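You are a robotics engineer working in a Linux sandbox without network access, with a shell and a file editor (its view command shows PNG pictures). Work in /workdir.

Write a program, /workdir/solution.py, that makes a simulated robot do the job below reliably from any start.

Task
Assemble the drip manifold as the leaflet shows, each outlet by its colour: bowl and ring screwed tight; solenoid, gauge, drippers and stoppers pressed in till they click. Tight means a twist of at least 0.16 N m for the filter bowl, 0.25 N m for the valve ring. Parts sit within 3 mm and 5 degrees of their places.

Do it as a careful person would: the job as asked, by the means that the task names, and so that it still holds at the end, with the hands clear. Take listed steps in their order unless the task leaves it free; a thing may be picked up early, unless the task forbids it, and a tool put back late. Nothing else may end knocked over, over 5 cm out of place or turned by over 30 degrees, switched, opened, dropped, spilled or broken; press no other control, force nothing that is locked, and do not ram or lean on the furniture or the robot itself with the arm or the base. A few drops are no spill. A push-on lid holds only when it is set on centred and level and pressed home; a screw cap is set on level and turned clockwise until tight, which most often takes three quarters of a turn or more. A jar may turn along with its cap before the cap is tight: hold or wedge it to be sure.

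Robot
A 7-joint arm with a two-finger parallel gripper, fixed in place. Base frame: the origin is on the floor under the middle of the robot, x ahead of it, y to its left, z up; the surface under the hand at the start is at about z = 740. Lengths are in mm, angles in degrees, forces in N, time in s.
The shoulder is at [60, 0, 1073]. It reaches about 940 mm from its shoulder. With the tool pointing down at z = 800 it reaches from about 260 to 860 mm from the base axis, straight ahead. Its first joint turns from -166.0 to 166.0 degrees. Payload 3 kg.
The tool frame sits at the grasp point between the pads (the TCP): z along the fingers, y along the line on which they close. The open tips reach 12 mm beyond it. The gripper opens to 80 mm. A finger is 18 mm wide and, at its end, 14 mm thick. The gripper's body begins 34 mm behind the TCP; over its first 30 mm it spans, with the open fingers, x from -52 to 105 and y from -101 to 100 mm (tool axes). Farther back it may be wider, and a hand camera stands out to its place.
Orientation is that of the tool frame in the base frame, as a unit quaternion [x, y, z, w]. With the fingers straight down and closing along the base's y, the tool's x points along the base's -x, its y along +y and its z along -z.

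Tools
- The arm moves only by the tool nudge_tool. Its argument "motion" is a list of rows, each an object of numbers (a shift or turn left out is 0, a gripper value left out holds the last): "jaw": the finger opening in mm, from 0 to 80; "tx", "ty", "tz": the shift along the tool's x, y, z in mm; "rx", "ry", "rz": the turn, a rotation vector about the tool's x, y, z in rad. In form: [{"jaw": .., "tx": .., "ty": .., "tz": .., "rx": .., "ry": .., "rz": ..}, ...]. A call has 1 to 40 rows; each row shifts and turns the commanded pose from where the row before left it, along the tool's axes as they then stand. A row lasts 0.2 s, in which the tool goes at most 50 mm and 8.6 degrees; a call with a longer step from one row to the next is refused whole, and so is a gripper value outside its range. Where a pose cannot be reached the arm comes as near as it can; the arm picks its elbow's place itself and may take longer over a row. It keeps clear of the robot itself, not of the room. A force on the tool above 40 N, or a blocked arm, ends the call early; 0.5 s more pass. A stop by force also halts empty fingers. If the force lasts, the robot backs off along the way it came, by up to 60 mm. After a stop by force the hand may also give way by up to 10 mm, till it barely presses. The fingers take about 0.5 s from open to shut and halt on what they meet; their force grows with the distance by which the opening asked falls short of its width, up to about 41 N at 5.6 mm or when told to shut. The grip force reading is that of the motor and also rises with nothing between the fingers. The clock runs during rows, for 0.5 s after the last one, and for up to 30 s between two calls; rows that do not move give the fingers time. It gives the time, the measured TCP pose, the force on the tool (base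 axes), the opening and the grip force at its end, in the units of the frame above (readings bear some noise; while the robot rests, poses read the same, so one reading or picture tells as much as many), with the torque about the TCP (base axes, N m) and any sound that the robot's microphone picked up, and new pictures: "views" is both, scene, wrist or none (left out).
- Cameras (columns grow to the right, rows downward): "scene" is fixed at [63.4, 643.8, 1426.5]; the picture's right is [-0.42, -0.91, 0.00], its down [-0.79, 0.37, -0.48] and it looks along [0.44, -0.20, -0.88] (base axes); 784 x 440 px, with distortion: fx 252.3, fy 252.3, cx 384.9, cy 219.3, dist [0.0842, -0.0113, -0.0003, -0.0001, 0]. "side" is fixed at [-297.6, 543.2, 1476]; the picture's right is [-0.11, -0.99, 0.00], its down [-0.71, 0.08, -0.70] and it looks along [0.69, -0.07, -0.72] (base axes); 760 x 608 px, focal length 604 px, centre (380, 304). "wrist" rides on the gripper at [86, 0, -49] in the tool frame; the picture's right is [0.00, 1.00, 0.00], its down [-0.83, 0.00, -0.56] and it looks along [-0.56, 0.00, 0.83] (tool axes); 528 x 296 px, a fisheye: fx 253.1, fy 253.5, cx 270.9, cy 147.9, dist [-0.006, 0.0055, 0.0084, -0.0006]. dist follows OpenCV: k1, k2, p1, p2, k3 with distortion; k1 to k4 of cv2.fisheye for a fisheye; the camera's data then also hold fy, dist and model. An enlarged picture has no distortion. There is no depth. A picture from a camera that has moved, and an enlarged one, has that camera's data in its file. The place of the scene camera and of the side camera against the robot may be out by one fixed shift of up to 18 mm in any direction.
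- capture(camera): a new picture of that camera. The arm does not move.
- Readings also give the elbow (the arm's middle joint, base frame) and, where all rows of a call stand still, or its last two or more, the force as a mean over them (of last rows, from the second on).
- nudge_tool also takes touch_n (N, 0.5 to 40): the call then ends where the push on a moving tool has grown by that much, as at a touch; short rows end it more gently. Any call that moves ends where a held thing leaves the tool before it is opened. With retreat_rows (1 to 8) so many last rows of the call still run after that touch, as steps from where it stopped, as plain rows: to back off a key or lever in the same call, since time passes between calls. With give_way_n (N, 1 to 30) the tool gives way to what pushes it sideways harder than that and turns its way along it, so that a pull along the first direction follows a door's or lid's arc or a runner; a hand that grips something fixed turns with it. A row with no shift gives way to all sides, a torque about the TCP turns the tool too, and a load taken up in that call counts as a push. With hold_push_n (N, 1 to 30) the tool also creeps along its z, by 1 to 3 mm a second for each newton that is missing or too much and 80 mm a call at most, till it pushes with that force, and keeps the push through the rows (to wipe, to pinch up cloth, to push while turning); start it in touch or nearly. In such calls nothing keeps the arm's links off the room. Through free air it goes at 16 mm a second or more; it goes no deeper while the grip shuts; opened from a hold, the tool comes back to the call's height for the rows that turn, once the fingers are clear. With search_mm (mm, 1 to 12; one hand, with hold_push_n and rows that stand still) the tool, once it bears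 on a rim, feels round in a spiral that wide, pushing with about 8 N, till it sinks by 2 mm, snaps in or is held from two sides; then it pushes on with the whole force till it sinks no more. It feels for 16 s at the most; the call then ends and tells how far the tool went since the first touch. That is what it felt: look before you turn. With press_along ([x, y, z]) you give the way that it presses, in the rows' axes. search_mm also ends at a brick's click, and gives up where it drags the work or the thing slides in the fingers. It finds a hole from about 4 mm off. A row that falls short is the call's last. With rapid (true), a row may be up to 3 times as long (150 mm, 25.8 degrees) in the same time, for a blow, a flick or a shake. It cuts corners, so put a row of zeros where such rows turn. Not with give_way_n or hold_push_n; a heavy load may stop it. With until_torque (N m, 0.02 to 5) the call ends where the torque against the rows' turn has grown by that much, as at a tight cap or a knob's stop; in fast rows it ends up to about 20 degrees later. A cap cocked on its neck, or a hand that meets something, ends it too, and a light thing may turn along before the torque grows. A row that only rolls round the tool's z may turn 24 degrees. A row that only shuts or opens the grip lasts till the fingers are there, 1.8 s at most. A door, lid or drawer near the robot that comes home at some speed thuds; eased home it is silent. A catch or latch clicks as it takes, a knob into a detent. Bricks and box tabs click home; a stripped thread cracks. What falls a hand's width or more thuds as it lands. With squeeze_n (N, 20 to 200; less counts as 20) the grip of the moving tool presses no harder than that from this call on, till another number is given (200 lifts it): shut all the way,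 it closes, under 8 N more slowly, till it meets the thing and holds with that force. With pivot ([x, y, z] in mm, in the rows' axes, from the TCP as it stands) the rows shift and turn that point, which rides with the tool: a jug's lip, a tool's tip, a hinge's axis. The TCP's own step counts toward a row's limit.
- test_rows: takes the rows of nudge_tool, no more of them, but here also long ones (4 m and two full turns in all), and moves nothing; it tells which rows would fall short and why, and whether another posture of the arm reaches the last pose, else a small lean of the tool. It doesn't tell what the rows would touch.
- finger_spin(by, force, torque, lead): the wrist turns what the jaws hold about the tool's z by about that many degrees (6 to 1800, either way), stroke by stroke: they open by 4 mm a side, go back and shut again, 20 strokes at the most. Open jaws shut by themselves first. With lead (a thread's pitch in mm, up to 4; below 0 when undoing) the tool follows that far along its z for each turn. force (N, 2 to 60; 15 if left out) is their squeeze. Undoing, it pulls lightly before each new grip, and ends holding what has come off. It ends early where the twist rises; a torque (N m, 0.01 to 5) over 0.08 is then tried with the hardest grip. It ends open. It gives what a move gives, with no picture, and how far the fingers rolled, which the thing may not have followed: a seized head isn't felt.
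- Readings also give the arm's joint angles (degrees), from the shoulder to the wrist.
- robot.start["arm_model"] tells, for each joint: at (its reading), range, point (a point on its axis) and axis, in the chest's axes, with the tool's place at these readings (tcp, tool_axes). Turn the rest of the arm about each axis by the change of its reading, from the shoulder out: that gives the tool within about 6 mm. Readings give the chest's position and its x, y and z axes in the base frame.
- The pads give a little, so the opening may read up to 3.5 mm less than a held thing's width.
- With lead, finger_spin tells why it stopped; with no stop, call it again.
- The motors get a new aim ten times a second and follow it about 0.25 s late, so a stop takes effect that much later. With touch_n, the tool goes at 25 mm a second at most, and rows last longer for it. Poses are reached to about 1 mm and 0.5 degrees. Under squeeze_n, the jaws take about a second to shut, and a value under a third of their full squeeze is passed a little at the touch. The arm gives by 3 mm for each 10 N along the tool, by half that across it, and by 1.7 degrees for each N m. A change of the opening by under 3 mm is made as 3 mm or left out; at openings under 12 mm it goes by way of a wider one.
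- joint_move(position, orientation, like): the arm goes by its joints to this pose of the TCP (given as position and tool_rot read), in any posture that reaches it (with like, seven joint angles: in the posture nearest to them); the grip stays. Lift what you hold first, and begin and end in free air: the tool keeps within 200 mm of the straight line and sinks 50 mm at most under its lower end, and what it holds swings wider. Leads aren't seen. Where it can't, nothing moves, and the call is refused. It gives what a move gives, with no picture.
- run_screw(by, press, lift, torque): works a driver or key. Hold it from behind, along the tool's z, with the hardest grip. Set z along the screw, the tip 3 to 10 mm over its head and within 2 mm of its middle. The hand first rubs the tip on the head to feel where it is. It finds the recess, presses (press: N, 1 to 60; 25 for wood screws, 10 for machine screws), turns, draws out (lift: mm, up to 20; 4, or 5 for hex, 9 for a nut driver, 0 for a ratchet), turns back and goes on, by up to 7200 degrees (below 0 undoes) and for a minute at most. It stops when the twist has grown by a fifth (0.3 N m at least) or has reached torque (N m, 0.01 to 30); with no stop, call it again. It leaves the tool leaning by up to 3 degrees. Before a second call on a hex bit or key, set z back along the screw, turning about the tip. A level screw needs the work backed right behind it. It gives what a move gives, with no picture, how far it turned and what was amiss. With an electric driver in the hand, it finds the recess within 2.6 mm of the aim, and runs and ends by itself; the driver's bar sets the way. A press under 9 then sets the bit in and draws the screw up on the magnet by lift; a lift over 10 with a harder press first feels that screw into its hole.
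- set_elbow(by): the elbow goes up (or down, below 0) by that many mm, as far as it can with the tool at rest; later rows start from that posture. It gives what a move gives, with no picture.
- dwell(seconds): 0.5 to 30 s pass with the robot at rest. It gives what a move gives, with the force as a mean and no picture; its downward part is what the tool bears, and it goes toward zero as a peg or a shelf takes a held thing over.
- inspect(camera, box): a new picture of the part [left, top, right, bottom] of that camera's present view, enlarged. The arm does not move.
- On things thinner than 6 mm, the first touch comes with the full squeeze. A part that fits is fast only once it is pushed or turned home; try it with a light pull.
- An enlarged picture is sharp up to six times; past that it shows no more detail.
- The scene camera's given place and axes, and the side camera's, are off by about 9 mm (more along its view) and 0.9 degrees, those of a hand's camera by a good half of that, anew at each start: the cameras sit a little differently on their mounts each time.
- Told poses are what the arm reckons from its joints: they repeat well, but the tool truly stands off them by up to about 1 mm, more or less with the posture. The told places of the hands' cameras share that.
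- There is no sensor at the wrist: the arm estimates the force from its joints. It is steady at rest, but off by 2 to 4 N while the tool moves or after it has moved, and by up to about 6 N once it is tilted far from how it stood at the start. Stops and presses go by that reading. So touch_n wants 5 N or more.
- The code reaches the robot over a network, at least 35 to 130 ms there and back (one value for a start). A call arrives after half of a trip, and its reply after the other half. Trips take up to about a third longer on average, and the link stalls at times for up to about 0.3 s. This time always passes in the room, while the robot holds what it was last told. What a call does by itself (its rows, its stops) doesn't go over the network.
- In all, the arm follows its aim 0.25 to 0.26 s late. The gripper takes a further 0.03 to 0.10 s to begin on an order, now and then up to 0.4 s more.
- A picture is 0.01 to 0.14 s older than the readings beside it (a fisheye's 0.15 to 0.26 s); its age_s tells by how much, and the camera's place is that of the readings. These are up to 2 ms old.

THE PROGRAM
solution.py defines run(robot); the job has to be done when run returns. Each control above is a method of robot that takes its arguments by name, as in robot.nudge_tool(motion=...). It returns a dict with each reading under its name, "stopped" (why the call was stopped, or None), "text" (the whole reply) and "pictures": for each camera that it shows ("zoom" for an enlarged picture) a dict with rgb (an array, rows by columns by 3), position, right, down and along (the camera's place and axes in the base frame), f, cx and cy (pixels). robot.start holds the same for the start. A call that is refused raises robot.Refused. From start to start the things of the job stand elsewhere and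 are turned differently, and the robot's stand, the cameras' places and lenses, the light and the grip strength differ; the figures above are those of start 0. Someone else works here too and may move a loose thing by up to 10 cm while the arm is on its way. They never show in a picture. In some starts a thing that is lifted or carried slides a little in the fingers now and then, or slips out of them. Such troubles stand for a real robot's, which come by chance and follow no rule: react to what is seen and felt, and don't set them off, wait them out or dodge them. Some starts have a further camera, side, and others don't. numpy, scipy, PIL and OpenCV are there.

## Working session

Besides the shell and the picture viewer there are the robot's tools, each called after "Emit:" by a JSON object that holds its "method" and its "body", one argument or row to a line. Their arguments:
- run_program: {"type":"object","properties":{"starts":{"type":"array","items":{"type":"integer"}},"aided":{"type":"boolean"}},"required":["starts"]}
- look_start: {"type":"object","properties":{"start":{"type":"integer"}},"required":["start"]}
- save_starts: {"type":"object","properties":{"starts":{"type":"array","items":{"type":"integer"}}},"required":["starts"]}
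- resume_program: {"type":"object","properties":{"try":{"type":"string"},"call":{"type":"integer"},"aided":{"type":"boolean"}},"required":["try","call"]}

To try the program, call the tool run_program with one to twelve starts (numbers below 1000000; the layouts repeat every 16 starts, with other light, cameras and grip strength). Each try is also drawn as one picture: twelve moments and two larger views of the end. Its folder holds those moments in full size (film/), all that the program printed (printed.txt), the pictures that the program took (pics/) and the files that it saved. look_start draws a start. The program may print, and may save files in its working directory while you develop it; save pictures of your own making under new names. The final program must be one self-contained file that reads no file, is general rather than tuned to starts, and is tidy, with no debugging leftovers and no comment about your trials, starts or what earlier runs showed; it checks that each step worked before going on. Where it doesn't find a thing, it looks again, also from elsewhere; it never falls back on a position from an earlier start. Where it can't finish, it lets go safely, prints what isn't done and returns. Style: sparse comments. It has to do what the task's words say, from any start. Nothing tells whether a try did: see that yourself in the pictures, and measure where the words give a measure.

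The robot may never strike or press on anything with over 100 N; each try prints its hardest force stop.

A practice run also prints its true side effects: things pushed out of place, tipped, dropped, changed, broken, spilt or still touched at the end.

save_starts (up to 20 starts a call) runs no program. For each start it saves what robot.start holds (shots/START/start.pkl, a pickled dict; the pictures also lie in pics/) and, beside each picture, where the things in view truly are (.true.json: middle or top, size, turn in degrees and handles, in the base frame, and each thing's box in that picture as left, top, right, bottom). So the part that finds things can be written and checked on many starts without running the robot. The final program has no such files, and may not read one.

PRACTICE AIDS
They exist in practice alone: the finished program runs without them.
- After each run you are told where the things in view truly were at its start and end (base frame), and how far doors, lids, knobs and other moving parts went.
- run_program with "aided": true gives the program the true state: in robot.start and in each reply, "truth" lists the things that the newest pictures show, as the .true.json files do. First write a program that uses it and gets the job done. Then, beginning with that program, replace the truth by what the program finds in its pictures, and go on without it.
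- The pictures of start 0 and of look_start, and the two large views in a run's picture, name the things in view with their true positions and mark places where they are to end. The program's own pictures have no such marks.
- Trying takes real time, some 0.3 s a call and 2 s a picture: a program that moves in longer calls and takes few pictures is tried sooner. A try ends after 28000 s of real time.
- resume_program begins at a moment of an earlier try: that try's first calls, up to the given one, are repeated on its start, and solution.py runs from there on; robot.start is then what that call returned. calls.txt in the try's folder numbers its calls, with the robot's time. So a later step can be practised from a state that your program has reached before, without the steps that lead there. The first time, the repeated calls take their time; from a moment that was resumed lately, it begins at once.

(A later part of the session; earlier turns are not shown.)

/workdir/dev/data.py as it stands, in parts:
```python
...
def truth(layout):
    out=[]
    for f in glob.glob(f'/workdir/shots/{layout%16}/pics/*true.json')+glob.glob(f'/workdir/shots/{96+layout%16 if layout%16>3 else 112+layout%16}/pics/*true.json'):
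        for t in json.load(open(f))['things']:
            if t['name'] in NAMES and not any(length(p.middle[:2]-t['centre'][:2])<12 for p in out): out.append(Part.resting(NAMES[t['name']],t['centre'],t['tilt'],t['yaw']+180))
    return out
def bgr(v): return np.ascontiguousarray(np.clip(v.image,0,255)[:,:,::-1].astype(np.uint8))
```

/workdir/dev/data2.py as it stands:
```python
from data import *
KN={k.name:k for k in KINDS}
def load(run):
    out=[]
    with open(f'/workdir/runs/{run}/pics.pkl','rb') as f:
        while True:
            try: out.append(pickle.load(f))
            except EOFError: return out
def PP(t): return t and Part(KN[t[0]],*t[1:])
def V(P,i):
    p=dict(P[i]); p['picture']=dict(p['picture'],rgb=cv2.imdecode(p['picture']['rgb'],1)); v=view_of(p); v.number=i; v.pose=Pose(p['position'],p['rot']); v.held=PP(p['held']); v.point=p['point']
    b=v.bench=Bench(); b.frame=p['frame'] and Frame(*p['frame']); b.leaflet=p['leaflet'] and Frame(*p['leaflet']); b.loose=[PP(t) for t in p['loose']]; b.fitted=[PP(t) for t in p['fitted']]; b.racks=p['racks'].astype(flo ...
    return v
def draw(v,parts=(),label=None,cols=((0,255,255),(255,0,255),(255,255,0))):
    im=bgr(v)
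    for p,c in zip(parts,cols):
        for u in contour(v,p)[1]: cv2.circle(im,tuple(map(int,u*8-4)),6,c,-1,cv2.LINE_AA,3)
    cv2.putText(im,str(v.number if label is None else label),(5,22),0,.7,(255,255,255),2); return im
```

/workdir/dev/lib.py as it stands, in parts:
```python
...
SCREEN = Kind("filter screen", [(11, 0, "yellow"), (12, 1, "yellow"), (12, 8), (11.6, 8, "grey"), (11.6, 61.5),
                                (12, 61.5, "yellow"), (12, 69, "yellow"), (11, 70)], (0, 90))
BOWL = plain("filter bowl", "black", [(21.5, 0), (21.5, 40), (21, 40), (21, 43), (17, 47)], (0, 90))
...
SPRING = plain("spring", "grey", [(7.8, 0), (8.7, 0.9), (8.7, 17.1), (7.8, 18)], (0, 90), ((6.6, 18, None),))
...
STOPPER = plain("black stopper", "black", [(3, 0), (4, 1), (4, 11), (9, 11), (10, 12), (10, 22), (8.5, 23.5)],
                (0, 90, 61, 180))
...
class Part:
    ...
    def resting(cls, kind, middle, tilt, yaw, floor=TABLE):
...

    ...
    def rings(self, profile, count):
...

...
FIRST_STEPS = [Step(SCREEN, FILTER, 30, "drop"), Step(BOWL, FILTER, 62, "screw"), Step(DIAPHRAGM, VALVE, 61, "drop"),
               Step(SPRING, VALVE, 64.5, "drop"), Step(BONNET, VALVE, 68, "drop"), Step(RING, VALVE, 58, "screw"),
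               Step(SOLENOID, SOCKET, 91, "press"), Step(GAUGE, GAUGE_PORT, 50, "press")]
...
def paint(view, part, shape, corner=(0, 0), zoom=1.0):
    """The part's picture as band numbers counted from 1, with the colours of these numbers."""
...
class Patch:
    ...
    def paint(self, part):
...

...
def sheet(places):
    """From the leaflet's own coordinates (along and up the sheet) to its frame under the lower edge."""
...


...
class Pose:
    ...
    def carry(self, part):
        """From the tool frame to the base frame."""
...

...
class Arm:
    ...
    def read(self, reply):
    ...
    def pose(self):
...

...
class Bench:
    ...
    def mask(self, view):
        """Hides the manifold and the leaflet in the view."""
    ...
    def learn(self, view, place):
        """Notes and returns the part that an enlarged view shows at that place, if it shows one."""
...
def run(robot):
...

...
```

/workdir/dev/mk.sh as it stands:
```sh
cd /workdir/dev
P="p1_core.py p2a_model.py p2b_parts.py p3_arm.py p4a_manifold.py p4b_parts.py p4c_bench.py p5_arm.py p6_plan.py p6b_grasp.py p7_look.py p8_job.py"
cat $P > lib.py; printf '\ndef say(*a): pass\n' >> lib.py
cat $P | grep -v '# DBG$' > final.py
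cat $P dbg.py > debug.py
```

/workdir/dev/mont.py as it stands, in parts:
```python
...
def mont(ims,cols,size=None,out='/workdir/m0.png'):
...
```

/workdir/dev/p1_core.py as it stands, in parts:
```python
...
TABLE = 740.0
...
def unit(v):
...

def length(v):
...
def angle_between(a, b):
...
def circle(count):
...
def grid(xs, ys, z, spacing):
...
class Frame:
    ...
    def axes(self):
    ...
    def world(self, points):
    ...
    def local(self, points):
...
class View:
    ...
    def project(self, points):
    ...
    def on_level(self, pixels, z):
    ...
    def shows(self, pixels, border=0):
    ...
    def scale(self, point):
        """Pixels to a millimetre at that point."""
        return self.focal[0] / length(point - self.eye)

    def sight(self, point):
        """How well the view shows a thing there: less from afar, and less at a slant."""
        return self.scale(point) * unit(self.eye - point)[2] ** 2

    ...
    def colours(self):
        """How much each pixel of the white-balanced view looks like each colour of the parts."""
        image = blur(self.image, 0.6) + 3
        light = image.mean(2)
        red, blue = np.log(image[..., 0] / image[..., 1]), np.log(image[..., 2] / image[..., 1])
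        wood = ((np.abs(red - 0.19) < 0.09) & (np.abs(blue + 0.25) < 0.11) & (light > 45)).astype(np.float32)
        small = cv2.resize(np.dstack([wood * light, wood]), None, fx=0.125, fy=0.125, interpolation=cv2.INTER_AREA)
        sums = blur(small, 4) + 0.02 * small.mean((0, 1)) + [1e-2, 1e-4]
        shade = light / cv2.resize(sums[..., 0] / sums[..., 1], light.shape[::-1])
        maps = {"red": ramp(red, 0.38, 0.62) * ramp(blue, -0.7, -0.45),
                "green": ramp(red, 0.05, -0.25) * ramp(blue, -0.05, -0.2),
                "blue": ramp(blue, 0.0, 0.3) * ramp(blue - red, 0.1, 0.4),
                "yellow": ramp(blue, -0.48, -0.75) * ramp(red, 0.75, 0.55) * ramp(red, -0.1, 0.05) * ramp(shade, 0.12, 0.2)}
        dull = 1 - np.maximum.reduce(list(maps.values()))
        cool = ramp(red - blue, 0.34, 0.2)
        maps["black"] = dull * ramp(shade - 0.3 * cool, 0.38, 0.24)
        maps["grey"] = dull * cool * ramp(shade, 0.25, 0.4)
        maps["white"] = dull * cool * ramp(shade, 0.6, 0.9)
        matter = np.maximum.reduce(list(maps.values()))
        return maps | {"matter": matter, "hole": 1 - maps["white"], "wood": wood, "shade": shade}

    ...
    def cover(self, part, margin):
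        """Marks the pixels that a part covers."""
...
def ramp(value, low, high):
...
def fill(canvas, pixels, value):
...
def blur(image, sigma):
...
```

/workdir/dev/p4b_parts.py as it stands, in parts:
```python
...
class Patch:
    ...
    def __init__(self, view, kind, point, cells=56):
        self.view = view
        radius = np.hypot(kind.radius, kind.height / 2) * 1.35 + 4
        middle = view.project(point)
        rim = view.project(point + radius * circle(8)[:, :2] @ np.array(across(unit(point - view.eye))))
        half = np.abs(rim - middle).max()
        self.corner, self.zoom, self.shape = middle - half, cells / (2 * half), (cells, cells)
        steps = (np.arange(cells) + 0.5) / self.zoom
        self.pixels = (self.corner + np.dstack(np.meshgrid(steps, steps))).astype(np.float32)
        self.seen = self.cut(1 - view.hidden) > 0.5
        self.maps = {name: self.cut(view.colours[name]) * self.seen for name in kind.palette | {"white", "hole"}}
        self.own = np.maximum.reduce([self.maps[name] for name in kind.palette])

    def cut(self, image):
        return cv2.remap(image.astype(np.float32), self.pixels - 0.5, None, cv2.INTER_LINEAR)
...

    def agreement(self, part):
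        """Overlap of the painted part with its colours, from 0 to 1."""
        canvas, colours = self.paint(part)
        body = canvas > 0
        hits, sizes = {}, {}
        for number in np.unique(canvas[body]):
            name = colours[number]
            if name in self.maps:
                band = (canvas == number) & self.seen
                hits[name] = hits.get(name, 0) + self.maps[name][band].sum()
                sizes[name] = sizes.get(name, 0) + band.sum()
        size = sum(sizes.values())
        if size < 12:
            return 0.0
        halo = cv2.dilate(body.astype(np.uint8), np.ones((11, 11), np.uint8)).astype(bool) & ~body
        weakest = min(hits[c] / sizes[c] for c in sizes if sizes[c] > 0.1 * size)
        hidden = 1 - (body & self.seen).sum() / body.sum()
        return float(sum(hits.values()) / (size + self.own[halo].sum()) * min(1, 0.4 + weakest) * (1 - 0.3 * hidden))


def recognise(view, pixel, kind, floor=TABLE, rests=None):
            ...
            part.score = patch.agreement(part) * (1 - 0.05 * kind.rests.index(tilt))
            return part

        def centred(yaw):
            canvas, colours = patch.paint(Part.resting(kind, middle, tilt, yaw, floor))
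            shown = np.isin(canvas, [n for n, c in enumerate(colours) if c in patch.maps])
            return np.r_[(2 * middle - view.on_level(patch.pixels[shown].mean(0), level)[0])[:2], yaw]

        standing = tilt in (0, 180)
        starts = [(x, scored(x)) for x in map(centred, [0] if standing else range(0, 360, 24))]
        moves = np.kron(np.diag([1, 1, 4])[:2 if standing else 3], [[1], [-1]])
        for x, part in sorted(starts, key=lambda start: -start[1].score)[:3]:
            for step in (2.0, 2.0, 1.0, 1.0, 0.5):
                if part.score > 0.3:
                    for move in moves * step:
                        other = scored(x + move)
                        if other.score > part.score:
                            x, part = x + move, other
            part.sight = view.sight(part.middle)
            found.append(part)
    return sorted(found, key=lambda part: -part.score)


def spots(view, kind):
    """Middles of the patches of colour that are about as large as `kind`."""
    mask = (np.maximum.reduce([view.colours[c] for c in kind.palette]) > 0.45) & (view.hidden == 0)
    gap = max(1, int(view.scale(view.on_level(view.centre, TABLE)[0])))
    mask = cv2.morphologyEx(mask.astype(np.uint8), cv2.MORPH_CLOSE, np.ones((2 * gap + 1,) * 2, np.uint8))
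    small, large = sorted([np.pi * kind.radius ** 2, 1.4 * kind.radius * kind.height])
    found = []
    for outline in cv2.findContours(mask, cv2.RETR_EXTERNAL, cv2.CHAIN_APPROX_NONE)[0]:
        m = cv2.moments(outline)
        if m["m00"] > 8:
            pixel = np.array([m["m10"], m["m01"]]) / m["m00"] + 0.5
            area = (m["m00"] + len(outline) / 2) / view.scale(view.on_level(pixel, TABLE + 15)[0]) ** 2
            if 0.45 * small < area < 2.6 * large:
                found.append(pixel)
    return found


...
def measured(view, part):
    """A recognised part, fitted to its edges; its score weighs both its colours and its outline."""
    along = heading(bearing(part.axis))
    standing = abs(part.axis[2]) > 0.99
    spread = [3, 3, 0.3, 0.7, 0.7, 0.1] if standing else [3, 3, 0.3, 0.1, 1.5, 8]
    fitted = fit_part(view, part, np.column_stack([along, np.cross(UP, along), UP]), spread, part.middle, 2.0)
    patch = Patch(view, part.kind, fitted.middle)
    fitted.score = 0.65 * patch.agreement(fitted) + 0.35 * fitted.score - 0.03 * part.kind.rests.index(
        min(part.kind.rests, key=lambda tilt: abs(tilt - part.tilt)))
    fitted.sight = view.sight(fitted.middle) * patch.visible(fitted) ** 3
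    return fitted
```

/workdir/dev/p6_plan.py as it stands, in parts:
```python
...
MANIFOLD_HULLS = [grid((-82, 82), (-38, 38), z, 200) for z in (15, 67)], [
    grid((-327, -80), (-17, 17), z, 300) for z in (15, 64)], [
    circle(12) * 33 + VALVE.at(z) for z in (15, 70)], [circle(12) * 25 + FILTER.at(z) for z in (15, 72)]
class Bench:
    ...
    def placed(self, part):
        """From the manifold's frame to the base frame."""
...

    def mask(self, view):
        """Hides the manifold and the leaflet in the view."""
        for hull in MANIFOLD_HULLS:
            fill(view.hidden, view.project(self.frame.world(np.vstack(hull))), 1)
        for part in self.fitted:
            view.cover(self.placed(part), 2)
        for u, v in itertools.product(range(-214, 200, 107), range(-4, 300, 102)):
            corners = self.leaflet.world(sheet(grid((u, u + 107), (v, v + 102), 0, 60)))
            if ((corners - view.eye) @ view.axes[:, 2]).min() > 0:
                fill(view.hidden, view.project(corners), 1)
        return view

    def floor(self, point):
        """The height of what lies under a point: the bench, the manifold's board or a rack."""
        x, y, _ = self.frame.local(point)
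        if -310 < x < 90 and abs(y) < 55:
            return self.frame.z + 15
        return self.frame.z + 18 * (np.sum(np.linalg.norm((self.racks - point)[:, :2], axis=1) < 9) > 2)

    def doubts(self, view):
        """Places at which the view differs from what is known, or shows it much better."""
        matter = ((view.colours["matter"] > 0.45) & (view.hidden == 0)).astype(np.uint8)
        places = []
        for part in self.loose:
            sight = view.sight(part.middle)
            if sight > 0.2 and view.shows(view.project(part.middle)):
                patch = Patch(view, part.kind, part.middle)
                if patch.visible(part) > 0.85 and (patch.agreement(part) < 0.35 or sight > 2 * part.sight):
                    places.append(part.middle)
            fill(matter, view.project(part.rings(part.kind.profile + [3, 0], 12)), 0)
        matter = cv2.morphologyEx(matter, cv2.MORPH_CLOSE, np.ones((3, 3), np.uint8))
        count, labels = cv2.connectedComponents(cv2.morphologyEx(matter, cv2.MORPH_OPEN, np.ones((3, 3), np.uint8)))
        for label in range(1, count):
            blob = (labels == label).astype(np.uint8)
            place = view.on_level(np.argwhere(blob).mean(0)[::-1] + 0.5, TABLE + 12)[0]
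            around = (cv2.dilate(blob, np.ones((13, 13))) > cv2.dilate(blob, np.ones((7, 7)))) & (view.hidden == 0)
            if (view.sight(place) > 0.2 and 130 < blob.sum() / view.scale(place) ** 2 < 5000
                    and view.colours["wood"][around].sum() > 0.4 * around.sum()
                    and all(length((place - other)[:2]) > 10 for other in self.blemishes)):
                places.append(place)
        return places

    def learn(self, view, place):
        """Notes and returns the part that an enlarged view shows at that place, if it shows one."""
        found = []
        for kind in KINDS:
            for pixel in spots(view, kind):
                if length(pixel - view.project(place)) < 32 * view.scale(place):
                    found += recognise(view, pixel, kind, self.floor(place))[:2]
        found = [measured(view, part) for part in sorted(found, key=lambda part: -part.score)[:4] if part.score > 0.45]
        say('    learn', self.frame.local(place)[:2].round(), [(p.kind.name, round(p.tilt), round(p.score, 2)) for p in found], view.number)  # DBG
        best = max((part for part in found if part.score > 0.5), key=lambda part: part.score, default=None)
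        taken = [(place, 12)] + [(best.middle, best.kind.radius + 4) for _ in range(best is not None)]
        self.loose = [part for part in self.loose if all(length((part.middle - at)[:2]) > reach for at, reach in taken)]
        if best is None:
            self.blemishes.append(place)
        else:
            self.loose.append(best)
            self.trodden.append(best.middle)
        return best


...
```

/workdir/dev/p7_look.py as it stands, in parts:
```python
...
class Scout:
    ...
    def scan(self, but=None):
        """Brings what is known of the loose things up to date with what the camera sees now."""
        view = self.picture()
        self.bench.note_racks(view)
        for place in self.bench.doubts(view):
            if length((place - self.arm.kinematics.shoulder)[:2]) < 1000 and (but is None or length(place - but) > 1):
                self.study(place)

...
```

View /workdir/m0.png

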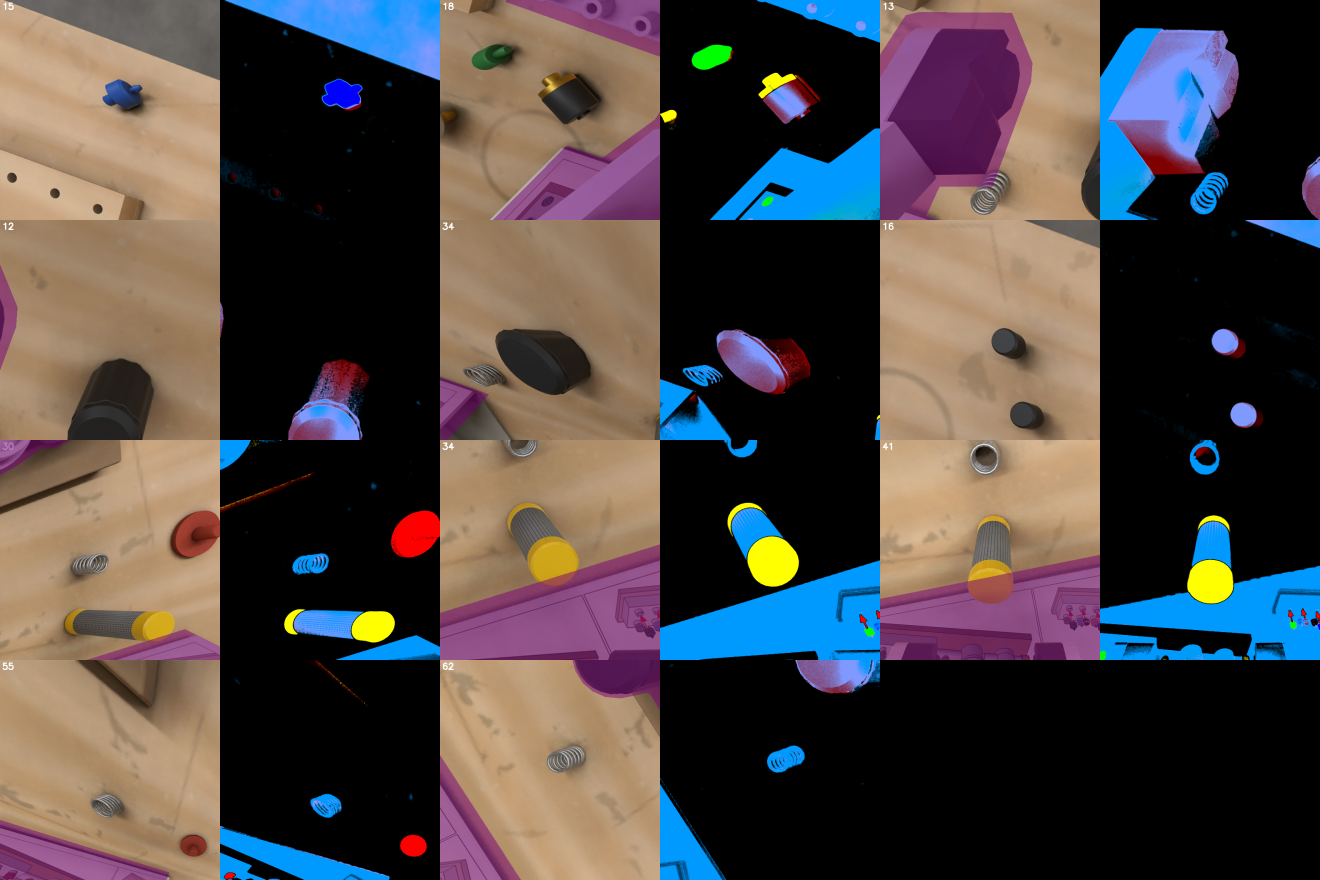

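```bash
cd /workdir/dev && python - <<'E'
s=open('p1_core.py').read()
s=s.replace('''        return self.focal[0] / length(point - self.eye)
''','''        stretch = 1 if self.model == "fisheye" else max(0.2, unit(point - self.eye) @ self.axes[:, 2]) ** -1.5
        return stretch * self.focal[0] / length(point - self.eye)
''')
s=s.replace("return self.scale(point) * unit(self.eye - point)[2] ** 2","return 250 / length(point - self.eye) * unit(self.eye - point)[2] ** 2")
s=s.replace('''maps["grey"] = dull * cool * ramp(shade, 0.25, 0.4)''','''maps["grey"] = dull * cool * ramp(shade, 0.3, 0.5)''')
open('p1_core.py','w').write(s)
s=open('p4b_parts.py').read()
s=s.replace("gap = max(1, int(view.scale(view.on_level(view.centre, TABLE)[0])))","gap = max(1, int(view.scale(view.on_level([view.width / 2, view.height / 2], TABLE)[0])))")
open('p4b_parts.py','w').write(s)
E
sh mk.sh; cat > t12.py <<'E'
from data2 import *
import sys,lib
def one(run,verbose):
    P=load(run); T=truth(int(run.split('start')[1])); bad=[]; errs=[]; t=time.time(); n=0
    for i,p in enumerate(P):
        if 'study' not in p['why']: continue
        v=V(P,i); b=v.bench
        if len(b.fitted)>6: break
        b.mask(v)
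        if v.held: v.cover(v.pose.carry(v.held),4)
        t0=min(T,key=lambda q:length((q.middle-v.point)[:2])); there=length((t0.middle-v.point)[:2])<30 and not any(f.kind is t0.kind for f in b.fitted)
        notes=[]; lib.say=lambda *a: notes.append(a[2]); r=b.learn(v,v.point); n+=1
        if there and r and r.kind is t0.kind and abs(r.tilt-t0.tilt)<15 and angle_between(r.axis,t0.axis)<20: errs.append((r.kind.name,length(r.middle-t0.middle),angle_between(r.axis,t0.axis),r.score))
        elif there or r: bad.append((i,there and t0.kind.name,'%.2f'%v.sight(v.point),notes[0][:3]))
    print(run,n,'%.0fs'%(time.time()-t),'low',[(e[0],round(e[3],2)) for e in errs if e[3]<.62],'off',[(e[0],round(e[1],1),round(e[2])) for e in errs if e[1]>2 or e[2]>5])
    for x in bad: print('   ',x)
for r in sys.argv[1:]: one(r,1)
E
export OMP_NUM_THREADS=1 OPENBLAS_NUM_THREADS=1; (python t12.py 016_start6 > o1.txt 2>&1 & python t12.py 016_start32 016_start33 > o2.txt 2>&1; wait); cat o1.txt o2.txt | cut -c1-260
```

```text
016_start6 45 5s low [('spring', 0.54)] off []
    (9, 'red dripper', '0.33', [('red dripper', 90, 0.83), ('red dripper', 90, 0.71), ('diaphragm', 135, 0.44)])
    (13, 'spring', '0.29', [('spring', 90, 0.63), ('spring', 90, 0.58)])
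    (20, 'blue dripper', '0.22', [('blue dripper', 89, 0.83), ('blue dripper', 90, 0.66)])
    (25, 'red dripper', '0.58', [('red dripper', 90, 0.91), ('red dripper', 90, 0.69), ('diaphragm', 135, 0.41)])
    (34, 'spring', '0.35', [('spring', 90, 0.59), ('spring', 0, 0.59)])
    (41, False, '0.38', [('red dripper', 90, 0.65), ('red dripper', 90, 0.62), ('diaphragm', 0, 0.82)])
    (83, False, '0.21', [('valve ring', 90, 0.57), ('valve ring', 90, 0.56)])
    (101, False, '1.16', [('solenoid', 90, 0.65), ('solenoid', 90, 0.66), ('black stopper', 0, 0.56)])
    (104, False, '1.56', [('solenoid', 90, 0.61), ('solenoid', 90, 0.61), ('black stopper', 0, 0.5)])
016_start32 46 5s low [('filter bowl', 0.61)] off []
    (12, 'red dripper', '0.43', [('red dripper', 90, 0.85), ('red dripper', 90, 0.72), ('diaphragm', 135, 0.44)])
    (16, 'black stopper', '0.23', [('black stopper', 90, 0.7), ('black stopper', 61, 0.67)])
    (20, 'black stopper', '0.23', [('black stopper', 0, 0.72), ('black stopper', 89, 0.79)])
    (22, 'solenoid', '0.37', [])
    (24, 'red dripper', '0.27', [('red dripper', 90, 0.86), ('red dripper', 90, 0.65), ('diaphragm', 135, 0.42)])
    (27, 'blue dripper', '0.47', [('blue dripper', 90, 0.83), ('blue dripper', 90, 0.7)])
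    (66, False, '0.22', [('valve ring', 90, 0.52), ('valve ring', 90, 0.49)])
    (67, 'black stopper', '0.41', [('black stopper', 90, 0.78), ('black stopper', 90, 0.79)])
    (74, 'red dripper', '0.71', [('red dripper', 90, 0.83), ('red dripper', 90, 0.68)])
    (77, False, '0.42', [('valve ring', 90, 0.57), ('valve ring', 90, 0.59)])
016_start33 52 7s low [('filter bowl', 0.6)] off [('green dripper', 2.0, 1), ('black stopper', 2.7, 0), ('black stopper', 2.7, 0), ('bonnet', 2.3, 1)]
    (13, 'filter bowl', '0.44', [('black stopper', 0, 0.58), ('black stopper', 90, 0.61), ('spring', 0, 0.49)])
    (17, 'black stopper', '0.38', [('black stopper', 0, 0.71), ('black stopper', 61, 0.72), ('spring', 0, 0.39)])
    (18, 'filter bowl', '0.36', [('black stopper', 90, 0.45)])
    (22, 'red dripper', '0.22', [('red dripper', 90, 0.73), ('red dripper', 91, 0.8), ('diaphragm', 135, 0.44)])
    (23, 'red dripper', '0.26', [('red dripper', 90, 0.84), ('red dripper', 90, 0.84), ('diaphragm', 136, 0.51)])
    (28, False, '0.29', [('black stopper', 61, 0.45), ('black stopper', 0, 0.53)])
    (31, 'blue dripper', '0.44', [('blue dripper', 90, 0.75), ('blue dripper', 90, 0.69)])
    (39, False, '0.33', [('valve ring', 87, 0.7), ('valve ring', 91, 0.53)])
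    (41, False, '0.20', [('filter bowl', 90, 0.69), ('filter bowl', 90, 0.66), ('solenoid', 90, 0.52)])
    (49, 'filter bowl', '1.11', [('solenoid', 90, 0.49), ('filter bowl', 91, 0.49), ('filter bowl', 90, 0.52)])
    (56, False, '0.45', [('gauge', 0, 0.52), ('gauge', 47, 0.48), ('valve ring', 90, 0.47)])
    (76, False, '0.22', [('valve ring', 90, 0.61), ('valve ring', 90, 0.58)])
    (77, 'red dripper', '0.39', [('red dripper', 91, 0.81), ('red dripper', 90, 0.7), ('diaphragm', 135, 0.41)])
    (82, False, '0.41', [('gauge', 0, 0.54), ('gauge', 47, 0.51), ('valve ring', 90, 0.51)])
```

```bash
cd /workdir/dev && cat > v3.py <<'E'
from data2 import *
import sys
ims=[]
for a in sys.argv[1:]:
    r,ns=a.split(':'); P=load(r)
    for i in map(int,ns.split(',')):
        v=V(P,i); v.bench.mask(v); p=v.bench.learn(v,v.point); im=draw(v,[p] if p else []); im[v.hidden>0]=im[v.hidden>0]//2+np.uint8([60,0,60]); cv2.drawMarker(im,tuple(map(int,v.project(v.point))),(255,255,255)); ims.append(im)
mont(ims,6,220)
E
python v3.py 016_start6:9,20,25,41,83,101 016_start32:12,16,20,22,66,77 016_start33:13,17,18,22,23,28,31,39,41,49,56,76
```

```text
(no output)
```

View /workdir/m0.png

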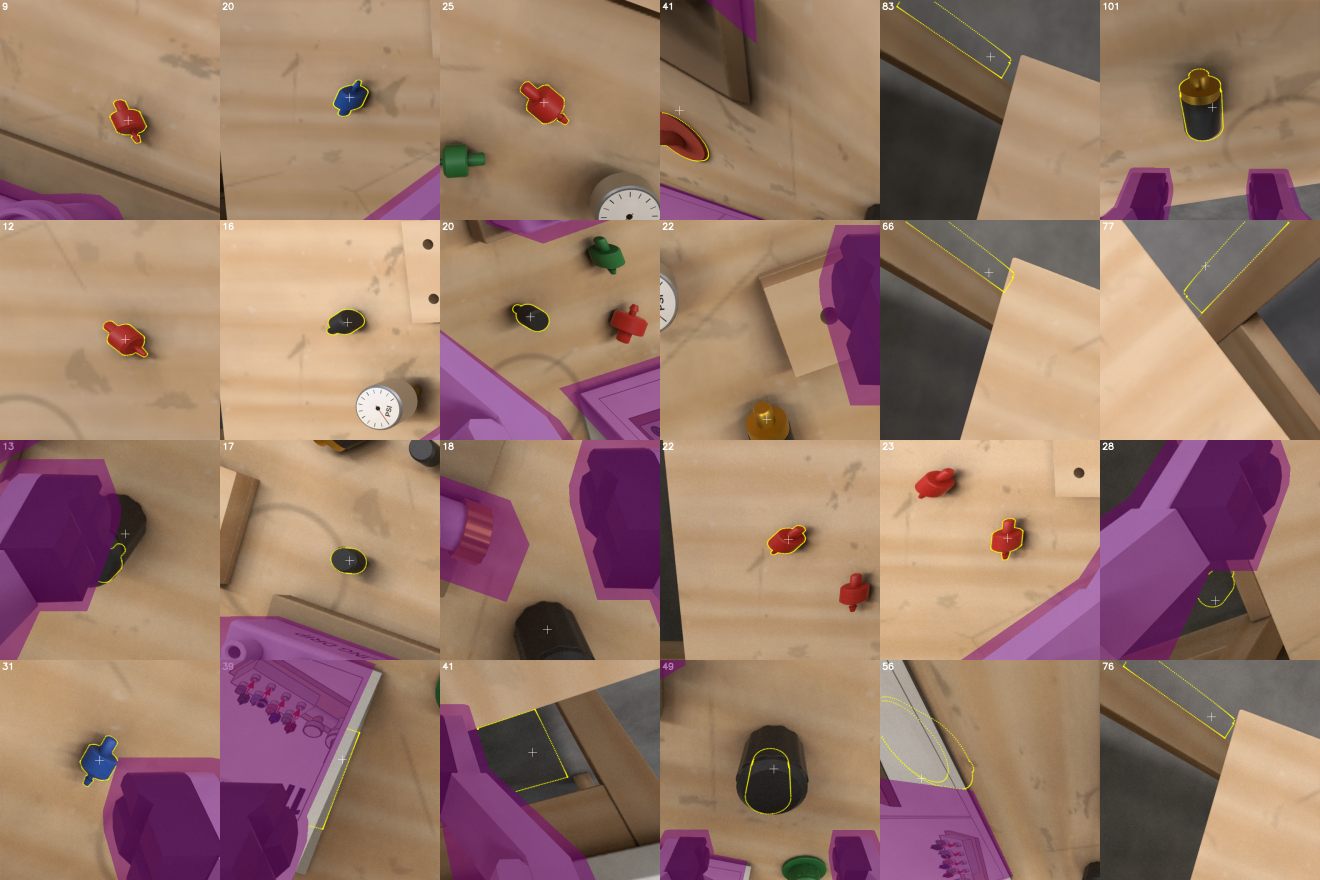

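```bash
cd /workdir/dev && cat > t13.py <<'E'
from data2 import *
X={'black':[],'around':[],'spring':[],'mesh':[]}
for run in ('016_start6','016_start32','016_start33'):
    P=load(run); T=truth(int(run.split('start')[1]))
    for i,p in enumerate(P):
        if 'study' not in p['why']: continue
        v=V(P,i); b=v.bench
        if len(b.fitted)>1: break
        b.mask(v); im=blur(v.image,.6)+3; F=np.dstack([np.log(v.colours['shade']),np.log(im[...,0]/im[...,1]),np.log(im[...,2]/im[...,1])])
        for t in T:
            if not v.shows(v.project(t.middle),30) or any(f.kind is t.kind for f in b.fitted): continue
            c,cols=paint(v,t,v.hidden.shape); k=int(2*v.scale(t.middle))*2+1; K=np.ones((k,k),np.uint8); body=(c>0).astype(np.uint8); ok=v.hidden==0
            if t.kind in (BOWL,STOPPER) and t.tilt<5: X['black'].append(F[(cv2.erode(body,K)>0)&ok][::5])
            if t.kind is SPRING: X['spring'].append(F[(cv2.erode(body,K)>0)&ok])
            if t.kind is SCREEN: X['mesh'].append(F[(cv2.erode(np.isin(c,[n for n,x in enumerate(cols) if x=='grey']).astype(np.uint8),K)>0)&ok])
            if t.tilt<5: X['around'].append(F[(cv2.dilate(body,K,iterations=5)>cv2.dilate(body,K))&ok][::3])
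im=np.full((500,1000,3),255,np.uint8)
for n,c in (('around',(0,140,255)),('mesh',(0,200,0)),('spring',(255,0,0)),('black',(0,0,0))):
    x=np.vstack(X[n]); print(n,len(x)); x=x[np.random.permutation(len(x))[:12000 if n in('around','black') else 2500]]
    for o,y in ((0,x[:,1]-x[:,2]),(500,x[:,1]+.15)):
        im[np.clip(450-y*500,0,499).astype(int),o+np.clip(400+x[:,0]*150,0,499).astype(int)]=c
for o in (0,500):
    for s in (.1,.2,.3,.4,.6,1): cv2.putText(im,str(s),(o+int(400+np.log(s)*150)-8,495),0,.4,(0,0,255))
    for y in (0,.2,.4,.6,.8): cv2.putText(im,'%.2f'%(y-(.15 if o else 0)),(o,int(450-y*500)+4),0,.4,(0,0,255))
cv2.imwrite('/workdir/m0.png',im)
E
python t13.py
```

```text
around 337752
mesh 43619
spring 16997
black 54969
```

View /workdir/m0.png

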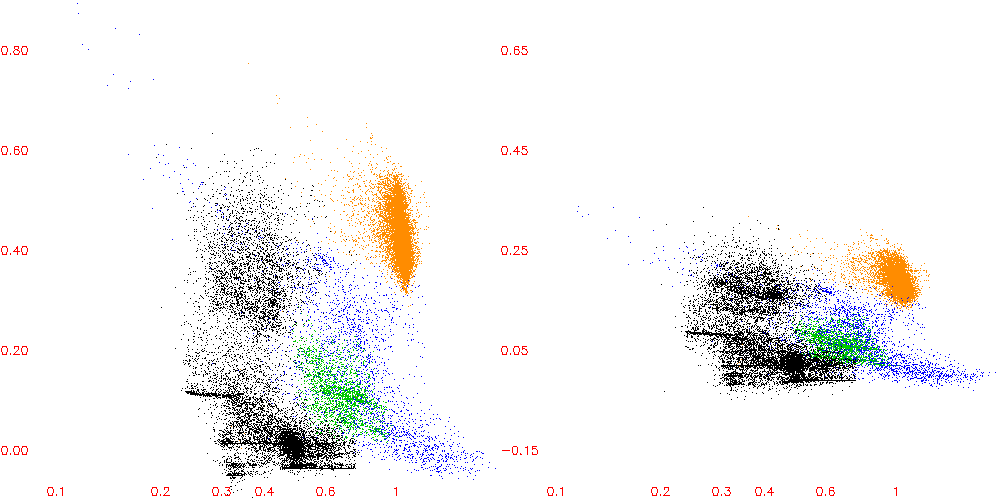

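```bash
cd /workdir/dev && python - <<'E'
s=open('p1_core.py').read()
a=s.index("        small = cv2.resize(np.dstack([wood"); b=s.index('        maps = {"red"')
s=s[:a]+'''        shade = np.ones_like(light)
        for _ in range(2):
            wood *= shade > 0.68
            small = cv2.resize(np.dstack([wood * light, wood]), None, fx=0.125, fy=0.125, interpolation=cv2.INTER_AREA)
            sums = blur(small, 5) + 0.05 * small.mean((0, 1)) + [1e-2, 1e-4]
            shade = light / cv2.resize(sums[..., 0] / sums[..., 1], light.shape[::-1])
'''+s[b:]
s=s.replace("ramp(shade - 0.3 * cool, 0.38, 0.24)","ramp(shade - 0.22 * cool, 0.52, 0.4)").replace("ramp(shade, 0.3, 0.5)","ramp(shade, 0.35, 0.52)")
open('p1_core.py','w').write(s)
s=open('p4b_parts.py').read()
s=s.replace('''    def agreement(self''','''    def setting(self, part):
        """The share of the part's surroundings that is bare bench."""
        body = (self.paint(part)[0] > 0).astype(np.uint8)
        halo = (cv2.dilate(body, np.ones((15, 15))) > cv2.dilate(body, np.ones((5, 5)))) & self.seen
        return 1 - self.cut(self.view.colours["matter"])[halo].sum() / (halo.sum() + 1)

    def agreement(self''')
a=s.index("    fitted.score = 0.65"); b=s.index("    fitted.sight")
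s=s[:a]+'''    rest = int(np.abs(np.array(part.kind.rests) - part.tilt).argmin())
    fitted.score = (0.55 * patch.agreement(fitted) + 0.45 * fitted.score - 0.03 * rest) * ramp(patch.setting(fitted), 0.3, 0.75)
'''+s[b:]
open('p4b_parts.py','w').write(s)
s=open('p6_plan.py').read()
s=s.replace('''[:4] if part.score > 0.45]''','''[:6] if part.score > 0.35]''')
s=s.replace("< 32 * view.scale(place):","< 36 * view.scale(place):")
s=s.replace('''        if best is None:
            self.blemishes.append(place)
        else:
            self.loose.append(best)
            self.trodden.append(best.middle)
''','''        if best:
            self.loose.append(best)
        elif view.shows(view.project(place + 30 * circle(12))).all():
            self.blemishes.append(place)
        if best and best.score > 0.65:
            self.trodden.append(best.middle)
''')
s=s.replace('''        for u, v in itertools.product(range(-214, 200, 107), range(-4, 300, 102)):
            corners = self.leaflet.world(sheet(grid((u, u + 107), (v, v + 102), 0, 60)))
            if ((corners - view.eye) @ view.axes[:, 2]).min() > 0:
                fill(view.hidden, view.project(corners), 1)
''','''        for u, v in itertools.product(range(-220, 200, 110), range(-6, 300, 104)):
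            tile = grid((u, u + 110), (v, v + 104), 0, 60)
            for corners in (self.leaflet.world(sheet(tile)), self.leaflet.world(tile * [1, 0.66, 0])):
                if ((corners - view.eye) @ view.axes[:, 2]).min() > 0:
                    fill(view.hidden, view.project(corners), 1)
''')
open('p6_plan.py','w').write(s)
s=open('t12.py').read()
s=s.replace("and angle_between(r.axis,t0.axis)<20: errs.append((r.kind.name,length(r.middle-t0.middle),angle_between(r.axis,t0.axis),r.score))",": errs.append((r.kind.name,length(r.middle-t0.middle),min(angle_between(r.axis,t0.axis),angle_between(-r.axis,t0.axis)),r.score))")
s=s.replace("e[2]>5]","e[2]>5 and 0]")
open('t12.py','w').write(s)
E
sh mk.sh; export OMP_NUM_THREADS=1 OPENBLAS_NUM_THREADS=1; (python t12.py 016_start6 > o1.txt 2>&1 & python t12.py 016_start32 016_start33 > o2.txt 2>&1; wait); cat o1.txt o2.txt | sed 's/np.float[0-9]*//g' | cut -c1-260
```

```text
016_start6 45 6s low [('spring', (0.57)), ('spring', (0.54))] off [('spring', 3.4, 0)]
    (13, 'spring', '0.29', [('spring', 90, (0.62)), ('spring', 90, (0.57))])
    (41, False, '0.38', [('red dripper', 90, (0.6)), ('red dripper', 90, (0.56)), ('diaphragm', 0, (0.83))])
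    (101, False, '1.16', [('solenoid', 90, (0.63)), ('solenoid', 90, (0.64)), ('gauge', 180, (0.53))])
    (104, False, '1.56', [('solenoid', 91, (0.68)), ('solenoid', 90, (0.67)), ('black stopper', 61, (0.39))])
016_start32 46 5s low [] off []
    (21, False, '0.28', [('solenoid', 90, (0.55)), ('filter bowl', 90, (0.37)), ('solenoid', 0, (0.35))])
    (22, 'solenoid', '0.37', [])
    (41, 'filter screen', '1.16', [])
    (66, False, '0.22', [('valve ring', 90, (0.51)), ('valve ring', 90, (0.5))])
    (77, False, '0.42', [('valve ring', 90, (0.52)), ('valve ring', 90, (0.48)), ('solenoid', 90, (0.11))])
016_start33 52 6s low [] off [('red dripper', 2.9, 90), ('green dripper', 2.0, 1), ('black stopper', 2.7, 0), ('black stopper', 2.7, 0), ('bonnet', 2.3, 1), ('red dripper', 2.3, 90)]
    (13, 'filter bowl', '0.44', [('solenoid', 90, (0.61)), ('solenoid', 90, (0.61)), ('black stopper', 0, (0.51))])
    (18, 'filter bowl', '0.36', [('solenoid', 90, (0.6)), ('solenoid', 90, (0.61)), ('filter bowl', 0, (0.55))])
    (28, False, '0.29', [('solenoid', 90, (0.64)), ('solenoid', 90, (0.62)), ('black stopper', 90, (0.31))])
    (41, False, '0.20', [('filter bowl', 0, (0.61)), ('filter bowl', 90, (0.6))])
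    (76, False, '0.22', [('valve ring', 90, (0.56)), ('valve ring', 90, (0.45))])
```

```bash
cd /workdir/dev && python - <<'E'
s=open('p4b_parts.py').read()
s=s.replace('''        self.maps = {name: self.cut(view.colours[name]) * self.seen for name in kind.palette | {"white", "hole"}}
''','''        self.maps = {name: self.cut(view.colours[name]) * self.seen for name in kind.palette | {"white", "hole"}}
        if kind is SPRING:
            self.maps["grey"] = cv2.morphologyEx(self.maps["grey"], cv2.MORPH_CLOSE, np.ones((5, 5)))
''')
a=s.index("        def centred(yaw):"); b=s.index("        standing = tilt in (0, 180)")
s=s[:a]+'''        def centred(yaw):
            at = middle
            for _ in range(1 if patch.seen.all() else 3):
                canvas, colours = patch.paint(Part.resting(kind, at, tilt, yaw, floor))
                shown = np.isin(canvas, [n for n, c in enumerate(colours) if c in patch.maps]) & patch.seen
                if shown.any():
                    at = at + middle - view.on_level(patch.pixels[shown].mean(0), level)[0]
            return np.r_[at[:2], yaw]

'''+s[b:]
s=s.replace("            part.sight = view.sight(part.middle)\n            found.append(part)","            if not any(angle_between(part.axis, other.axis) < 12 for other in found):\n                found.append(part)")
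open('p4b_parts.py','w').write(s)
s=open('p6_plan.py').read()
a=s.index("    def mask(self, view):"); b=s.index("    def floor(self")
s=s[:a]+'''    def mask(self, view):
        """Hides the manifold and the leaflet in the view, but not the known parts in front of the leaflet."""
        paper = np.zeros_like(view.hidden)
        for u, v in itertools.product(range(-220, 200, 110), range(-6, 300, 104)):
            tile = grid((u, u + 110), (v, v + 104), 0, 60)
            for corners in (self.leaflet.world(sheet(tile)), self.leaflet.world(tile * [1, 0.66, 0])):
                if ((corners - view.eye) @ view.axes[:, 2]).min() > 0:
                    fill(paper, view.project(corners), 1)
        for part in self.loose:
            if part.score > 0.65:
                fill(paper, view.project(part.rings(part.kind.profile + [2, 0], 12)), 0)
        view.hidden |= paper
        for hull in MANIFOLD_HULLS:
            fill(view.hidden, view.project(self.frame.world(np.vstack(hull))), 1)
        for part in self.fitted:
            view.cover(self.placed(part), 2)
        return view

'''+s[b:]
s=s.replace('''        found = [measured(view, part) for part in sorted(found, key=lambda part: -part.score)[:6] if part.score > 0.35]
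''','''        found = [part for part in sorted(found, key=lambda part: -part.score)[:6] if part.score > 0.35]
        found = [measured(view, part) for part in found + [part for part in self.loose if length(part.middle - place) < 5]]
''')
s=s.replace("    def floor(self, point):",'''    def in_range(self, point):
        return length(self.frame.local(point) - [-120, 0, 0]) < 700

    def floor(self, point):''')
s=s.replace("            if (view.sight(place) > 0.2 and 130","            if (view.sight(place) > 0.2 and self.in_range(place) and 130")
open('p6_plan.py','w').write(s)
s=open('p7_look.py').read()
s=s.replace("if length((place - self.arm.kinematics.shoulder)[:2]) < 1000 and (but is None or length(place - but) > 1):","if but is None or length(place - but) > 1:")
open('p7_look.py','w').write(s)
E
sh mk.sh; export OMP_NUM_THREADS=1 OPENBLAS_NUM_THREADS=1; (python t12.py 016_start6 > o1.txt 2>&1 & python t12.py 016_start32 016_start33 > o2.txt 2>&1; wait); cat o1.txt o2.txt | sed 's/np.float[0-9]*//g' | cut -c1-200; sed -i 's/mont(ims,6,220)/mont(ims,int(os.environ.get("C",6)),int(os.environ.get("S",220)))/' v3.py; C=3 S=440 python v3.py 016_start6:97,104,59,113,42,66
```

```text
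016_start6 45 6s low [('spring', (0.54))] off [('spring', 3.1, 0)]
    (41, False, '0.38', [('red dripper', 90, (0.57)), ('red dripper', 90, (0.57)), ('diaphragm', 0, (0.83))])
    (101, False, '1.16', [('solenoid', 90, (0.63)), ('gauge', 180, (0.53)), ('gauge', 90, (0.49))])
    (104, False, '1.56', [('solenoid', 91, (0.68)), ('solenoid', 0, (0.44)), ('black stopper', 61, (0.39))])
016_start32 46 6s low [('solenoid', (0.62))] off [('solenoid', 2.8, 6)]
    (21, False, '0.28', [('solenoid', 90, (0.56)), ('solenoid', 90, (0.43)), ('filter bowl', 90, (0.53))])
    (30, 'spring', '0.29', [('spring', 0, (0.73)), ('spring', 90, (0.75))])
    (66, False, '0.22', [('valve ring', 90, (0.51)), ('valve ring', 90, (0.34))])
016_start33 52 7s low [] off [('red dripper', 2.9, 90), ('green dripper', 2.0, 1), ('black stopper', 2.7, 0), ('black stopper', 2.7, 0), ('bonnet', 2.3, 1), ('red dripper', 2.3, 90)]
    (28, False, '0.29', [('solenoid', 90, (0.66)), ('solenoid', 90, (0.65)), ('filter bowl', 90, (0.63))])
    (41, False, '0.20', [('filter bowl', 0, (0.59)), ('filter bowl', 90, (0.6))])
    (51, 'spring', '0.37', [('spring', 90, (0.76)), ('spring', 0, (0.76))])
    (76, False, '0.22', [('valve ring', 90, (0.56)), ('valve ring', 90, (0.44))])
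```

View /workdir/m0.png

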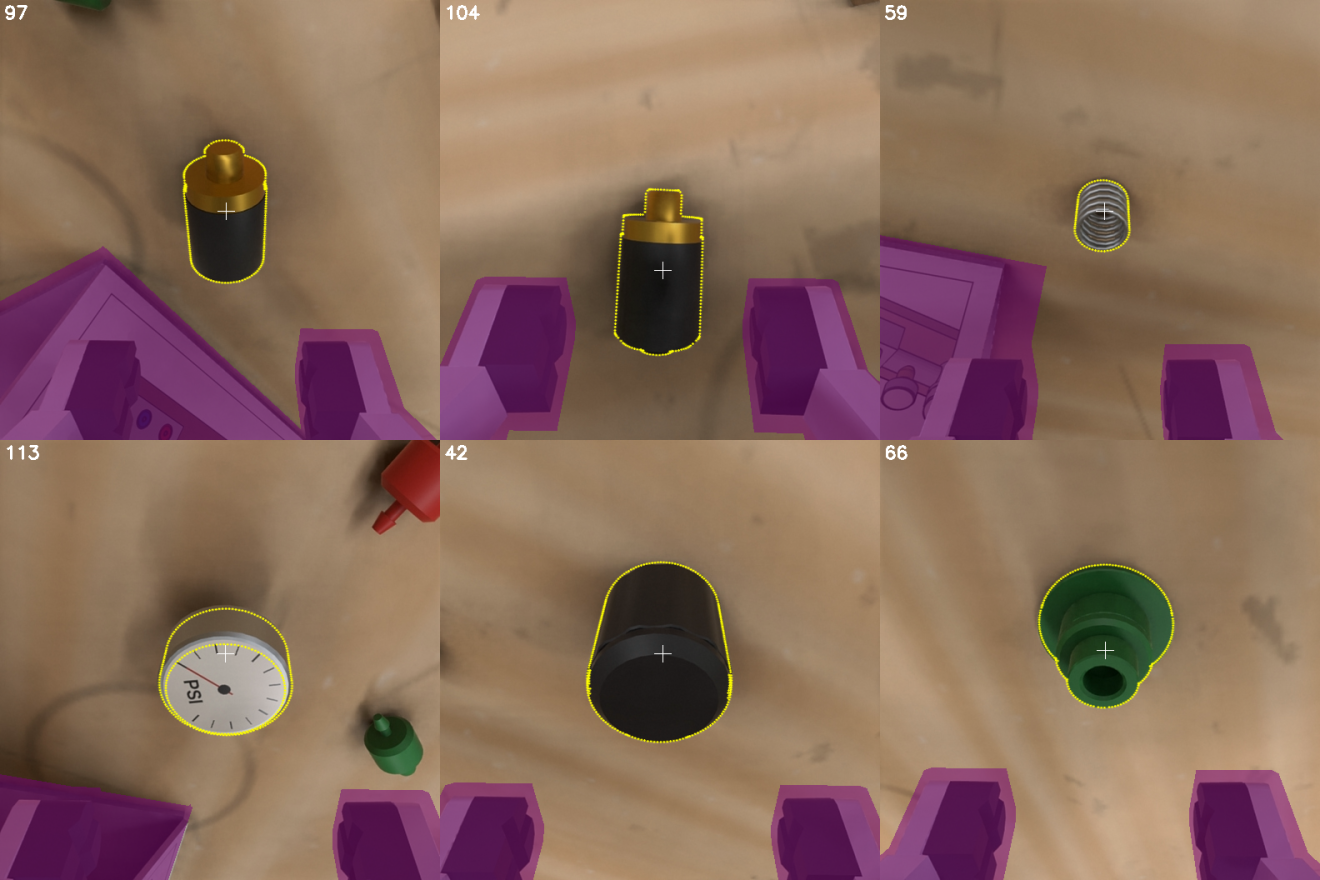

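```bash
cd /workdir/dev && cat > v4.py <<'E'
from data2 import *
P=load('016_start6'); ims=[]
G=FIRST_STEPS[7].home
for i in (117,134,114,141):
    v=V(P,i); p=v.pose.carry(v.held) if i==114 else v.bench.placed(G); k=3 if i in(134,141) else 1.3
    im=cv2.resize(np.clip(bgr(v)*1.3,0,255).astype(np.uint8),None,fx=k,fy=k,interpolation=cv2.INTER_CUBIC)
    for u in v.project(p.rings(np.array([[5,12],[5,19],[20,20],[20,33.5],[18.6,35],[17.8,35.3]]),40)).reshape(-1,2)*k: cv2.circle(im,tuple(map(int,u*8-4)),8,(255,0,255),-1,cv2.LINE_AA,3)
    u=np.clip((v.project(p.at(24))*k).astype(int),[300,220],[im.shape[1]-300,im.shape[0]-220]); ims.append(im[u[1]-220:u[1]+220,u[0]-300:u[0]+300])
mont(ims,2)
E
python v4.py
```

```text
(no output)
```

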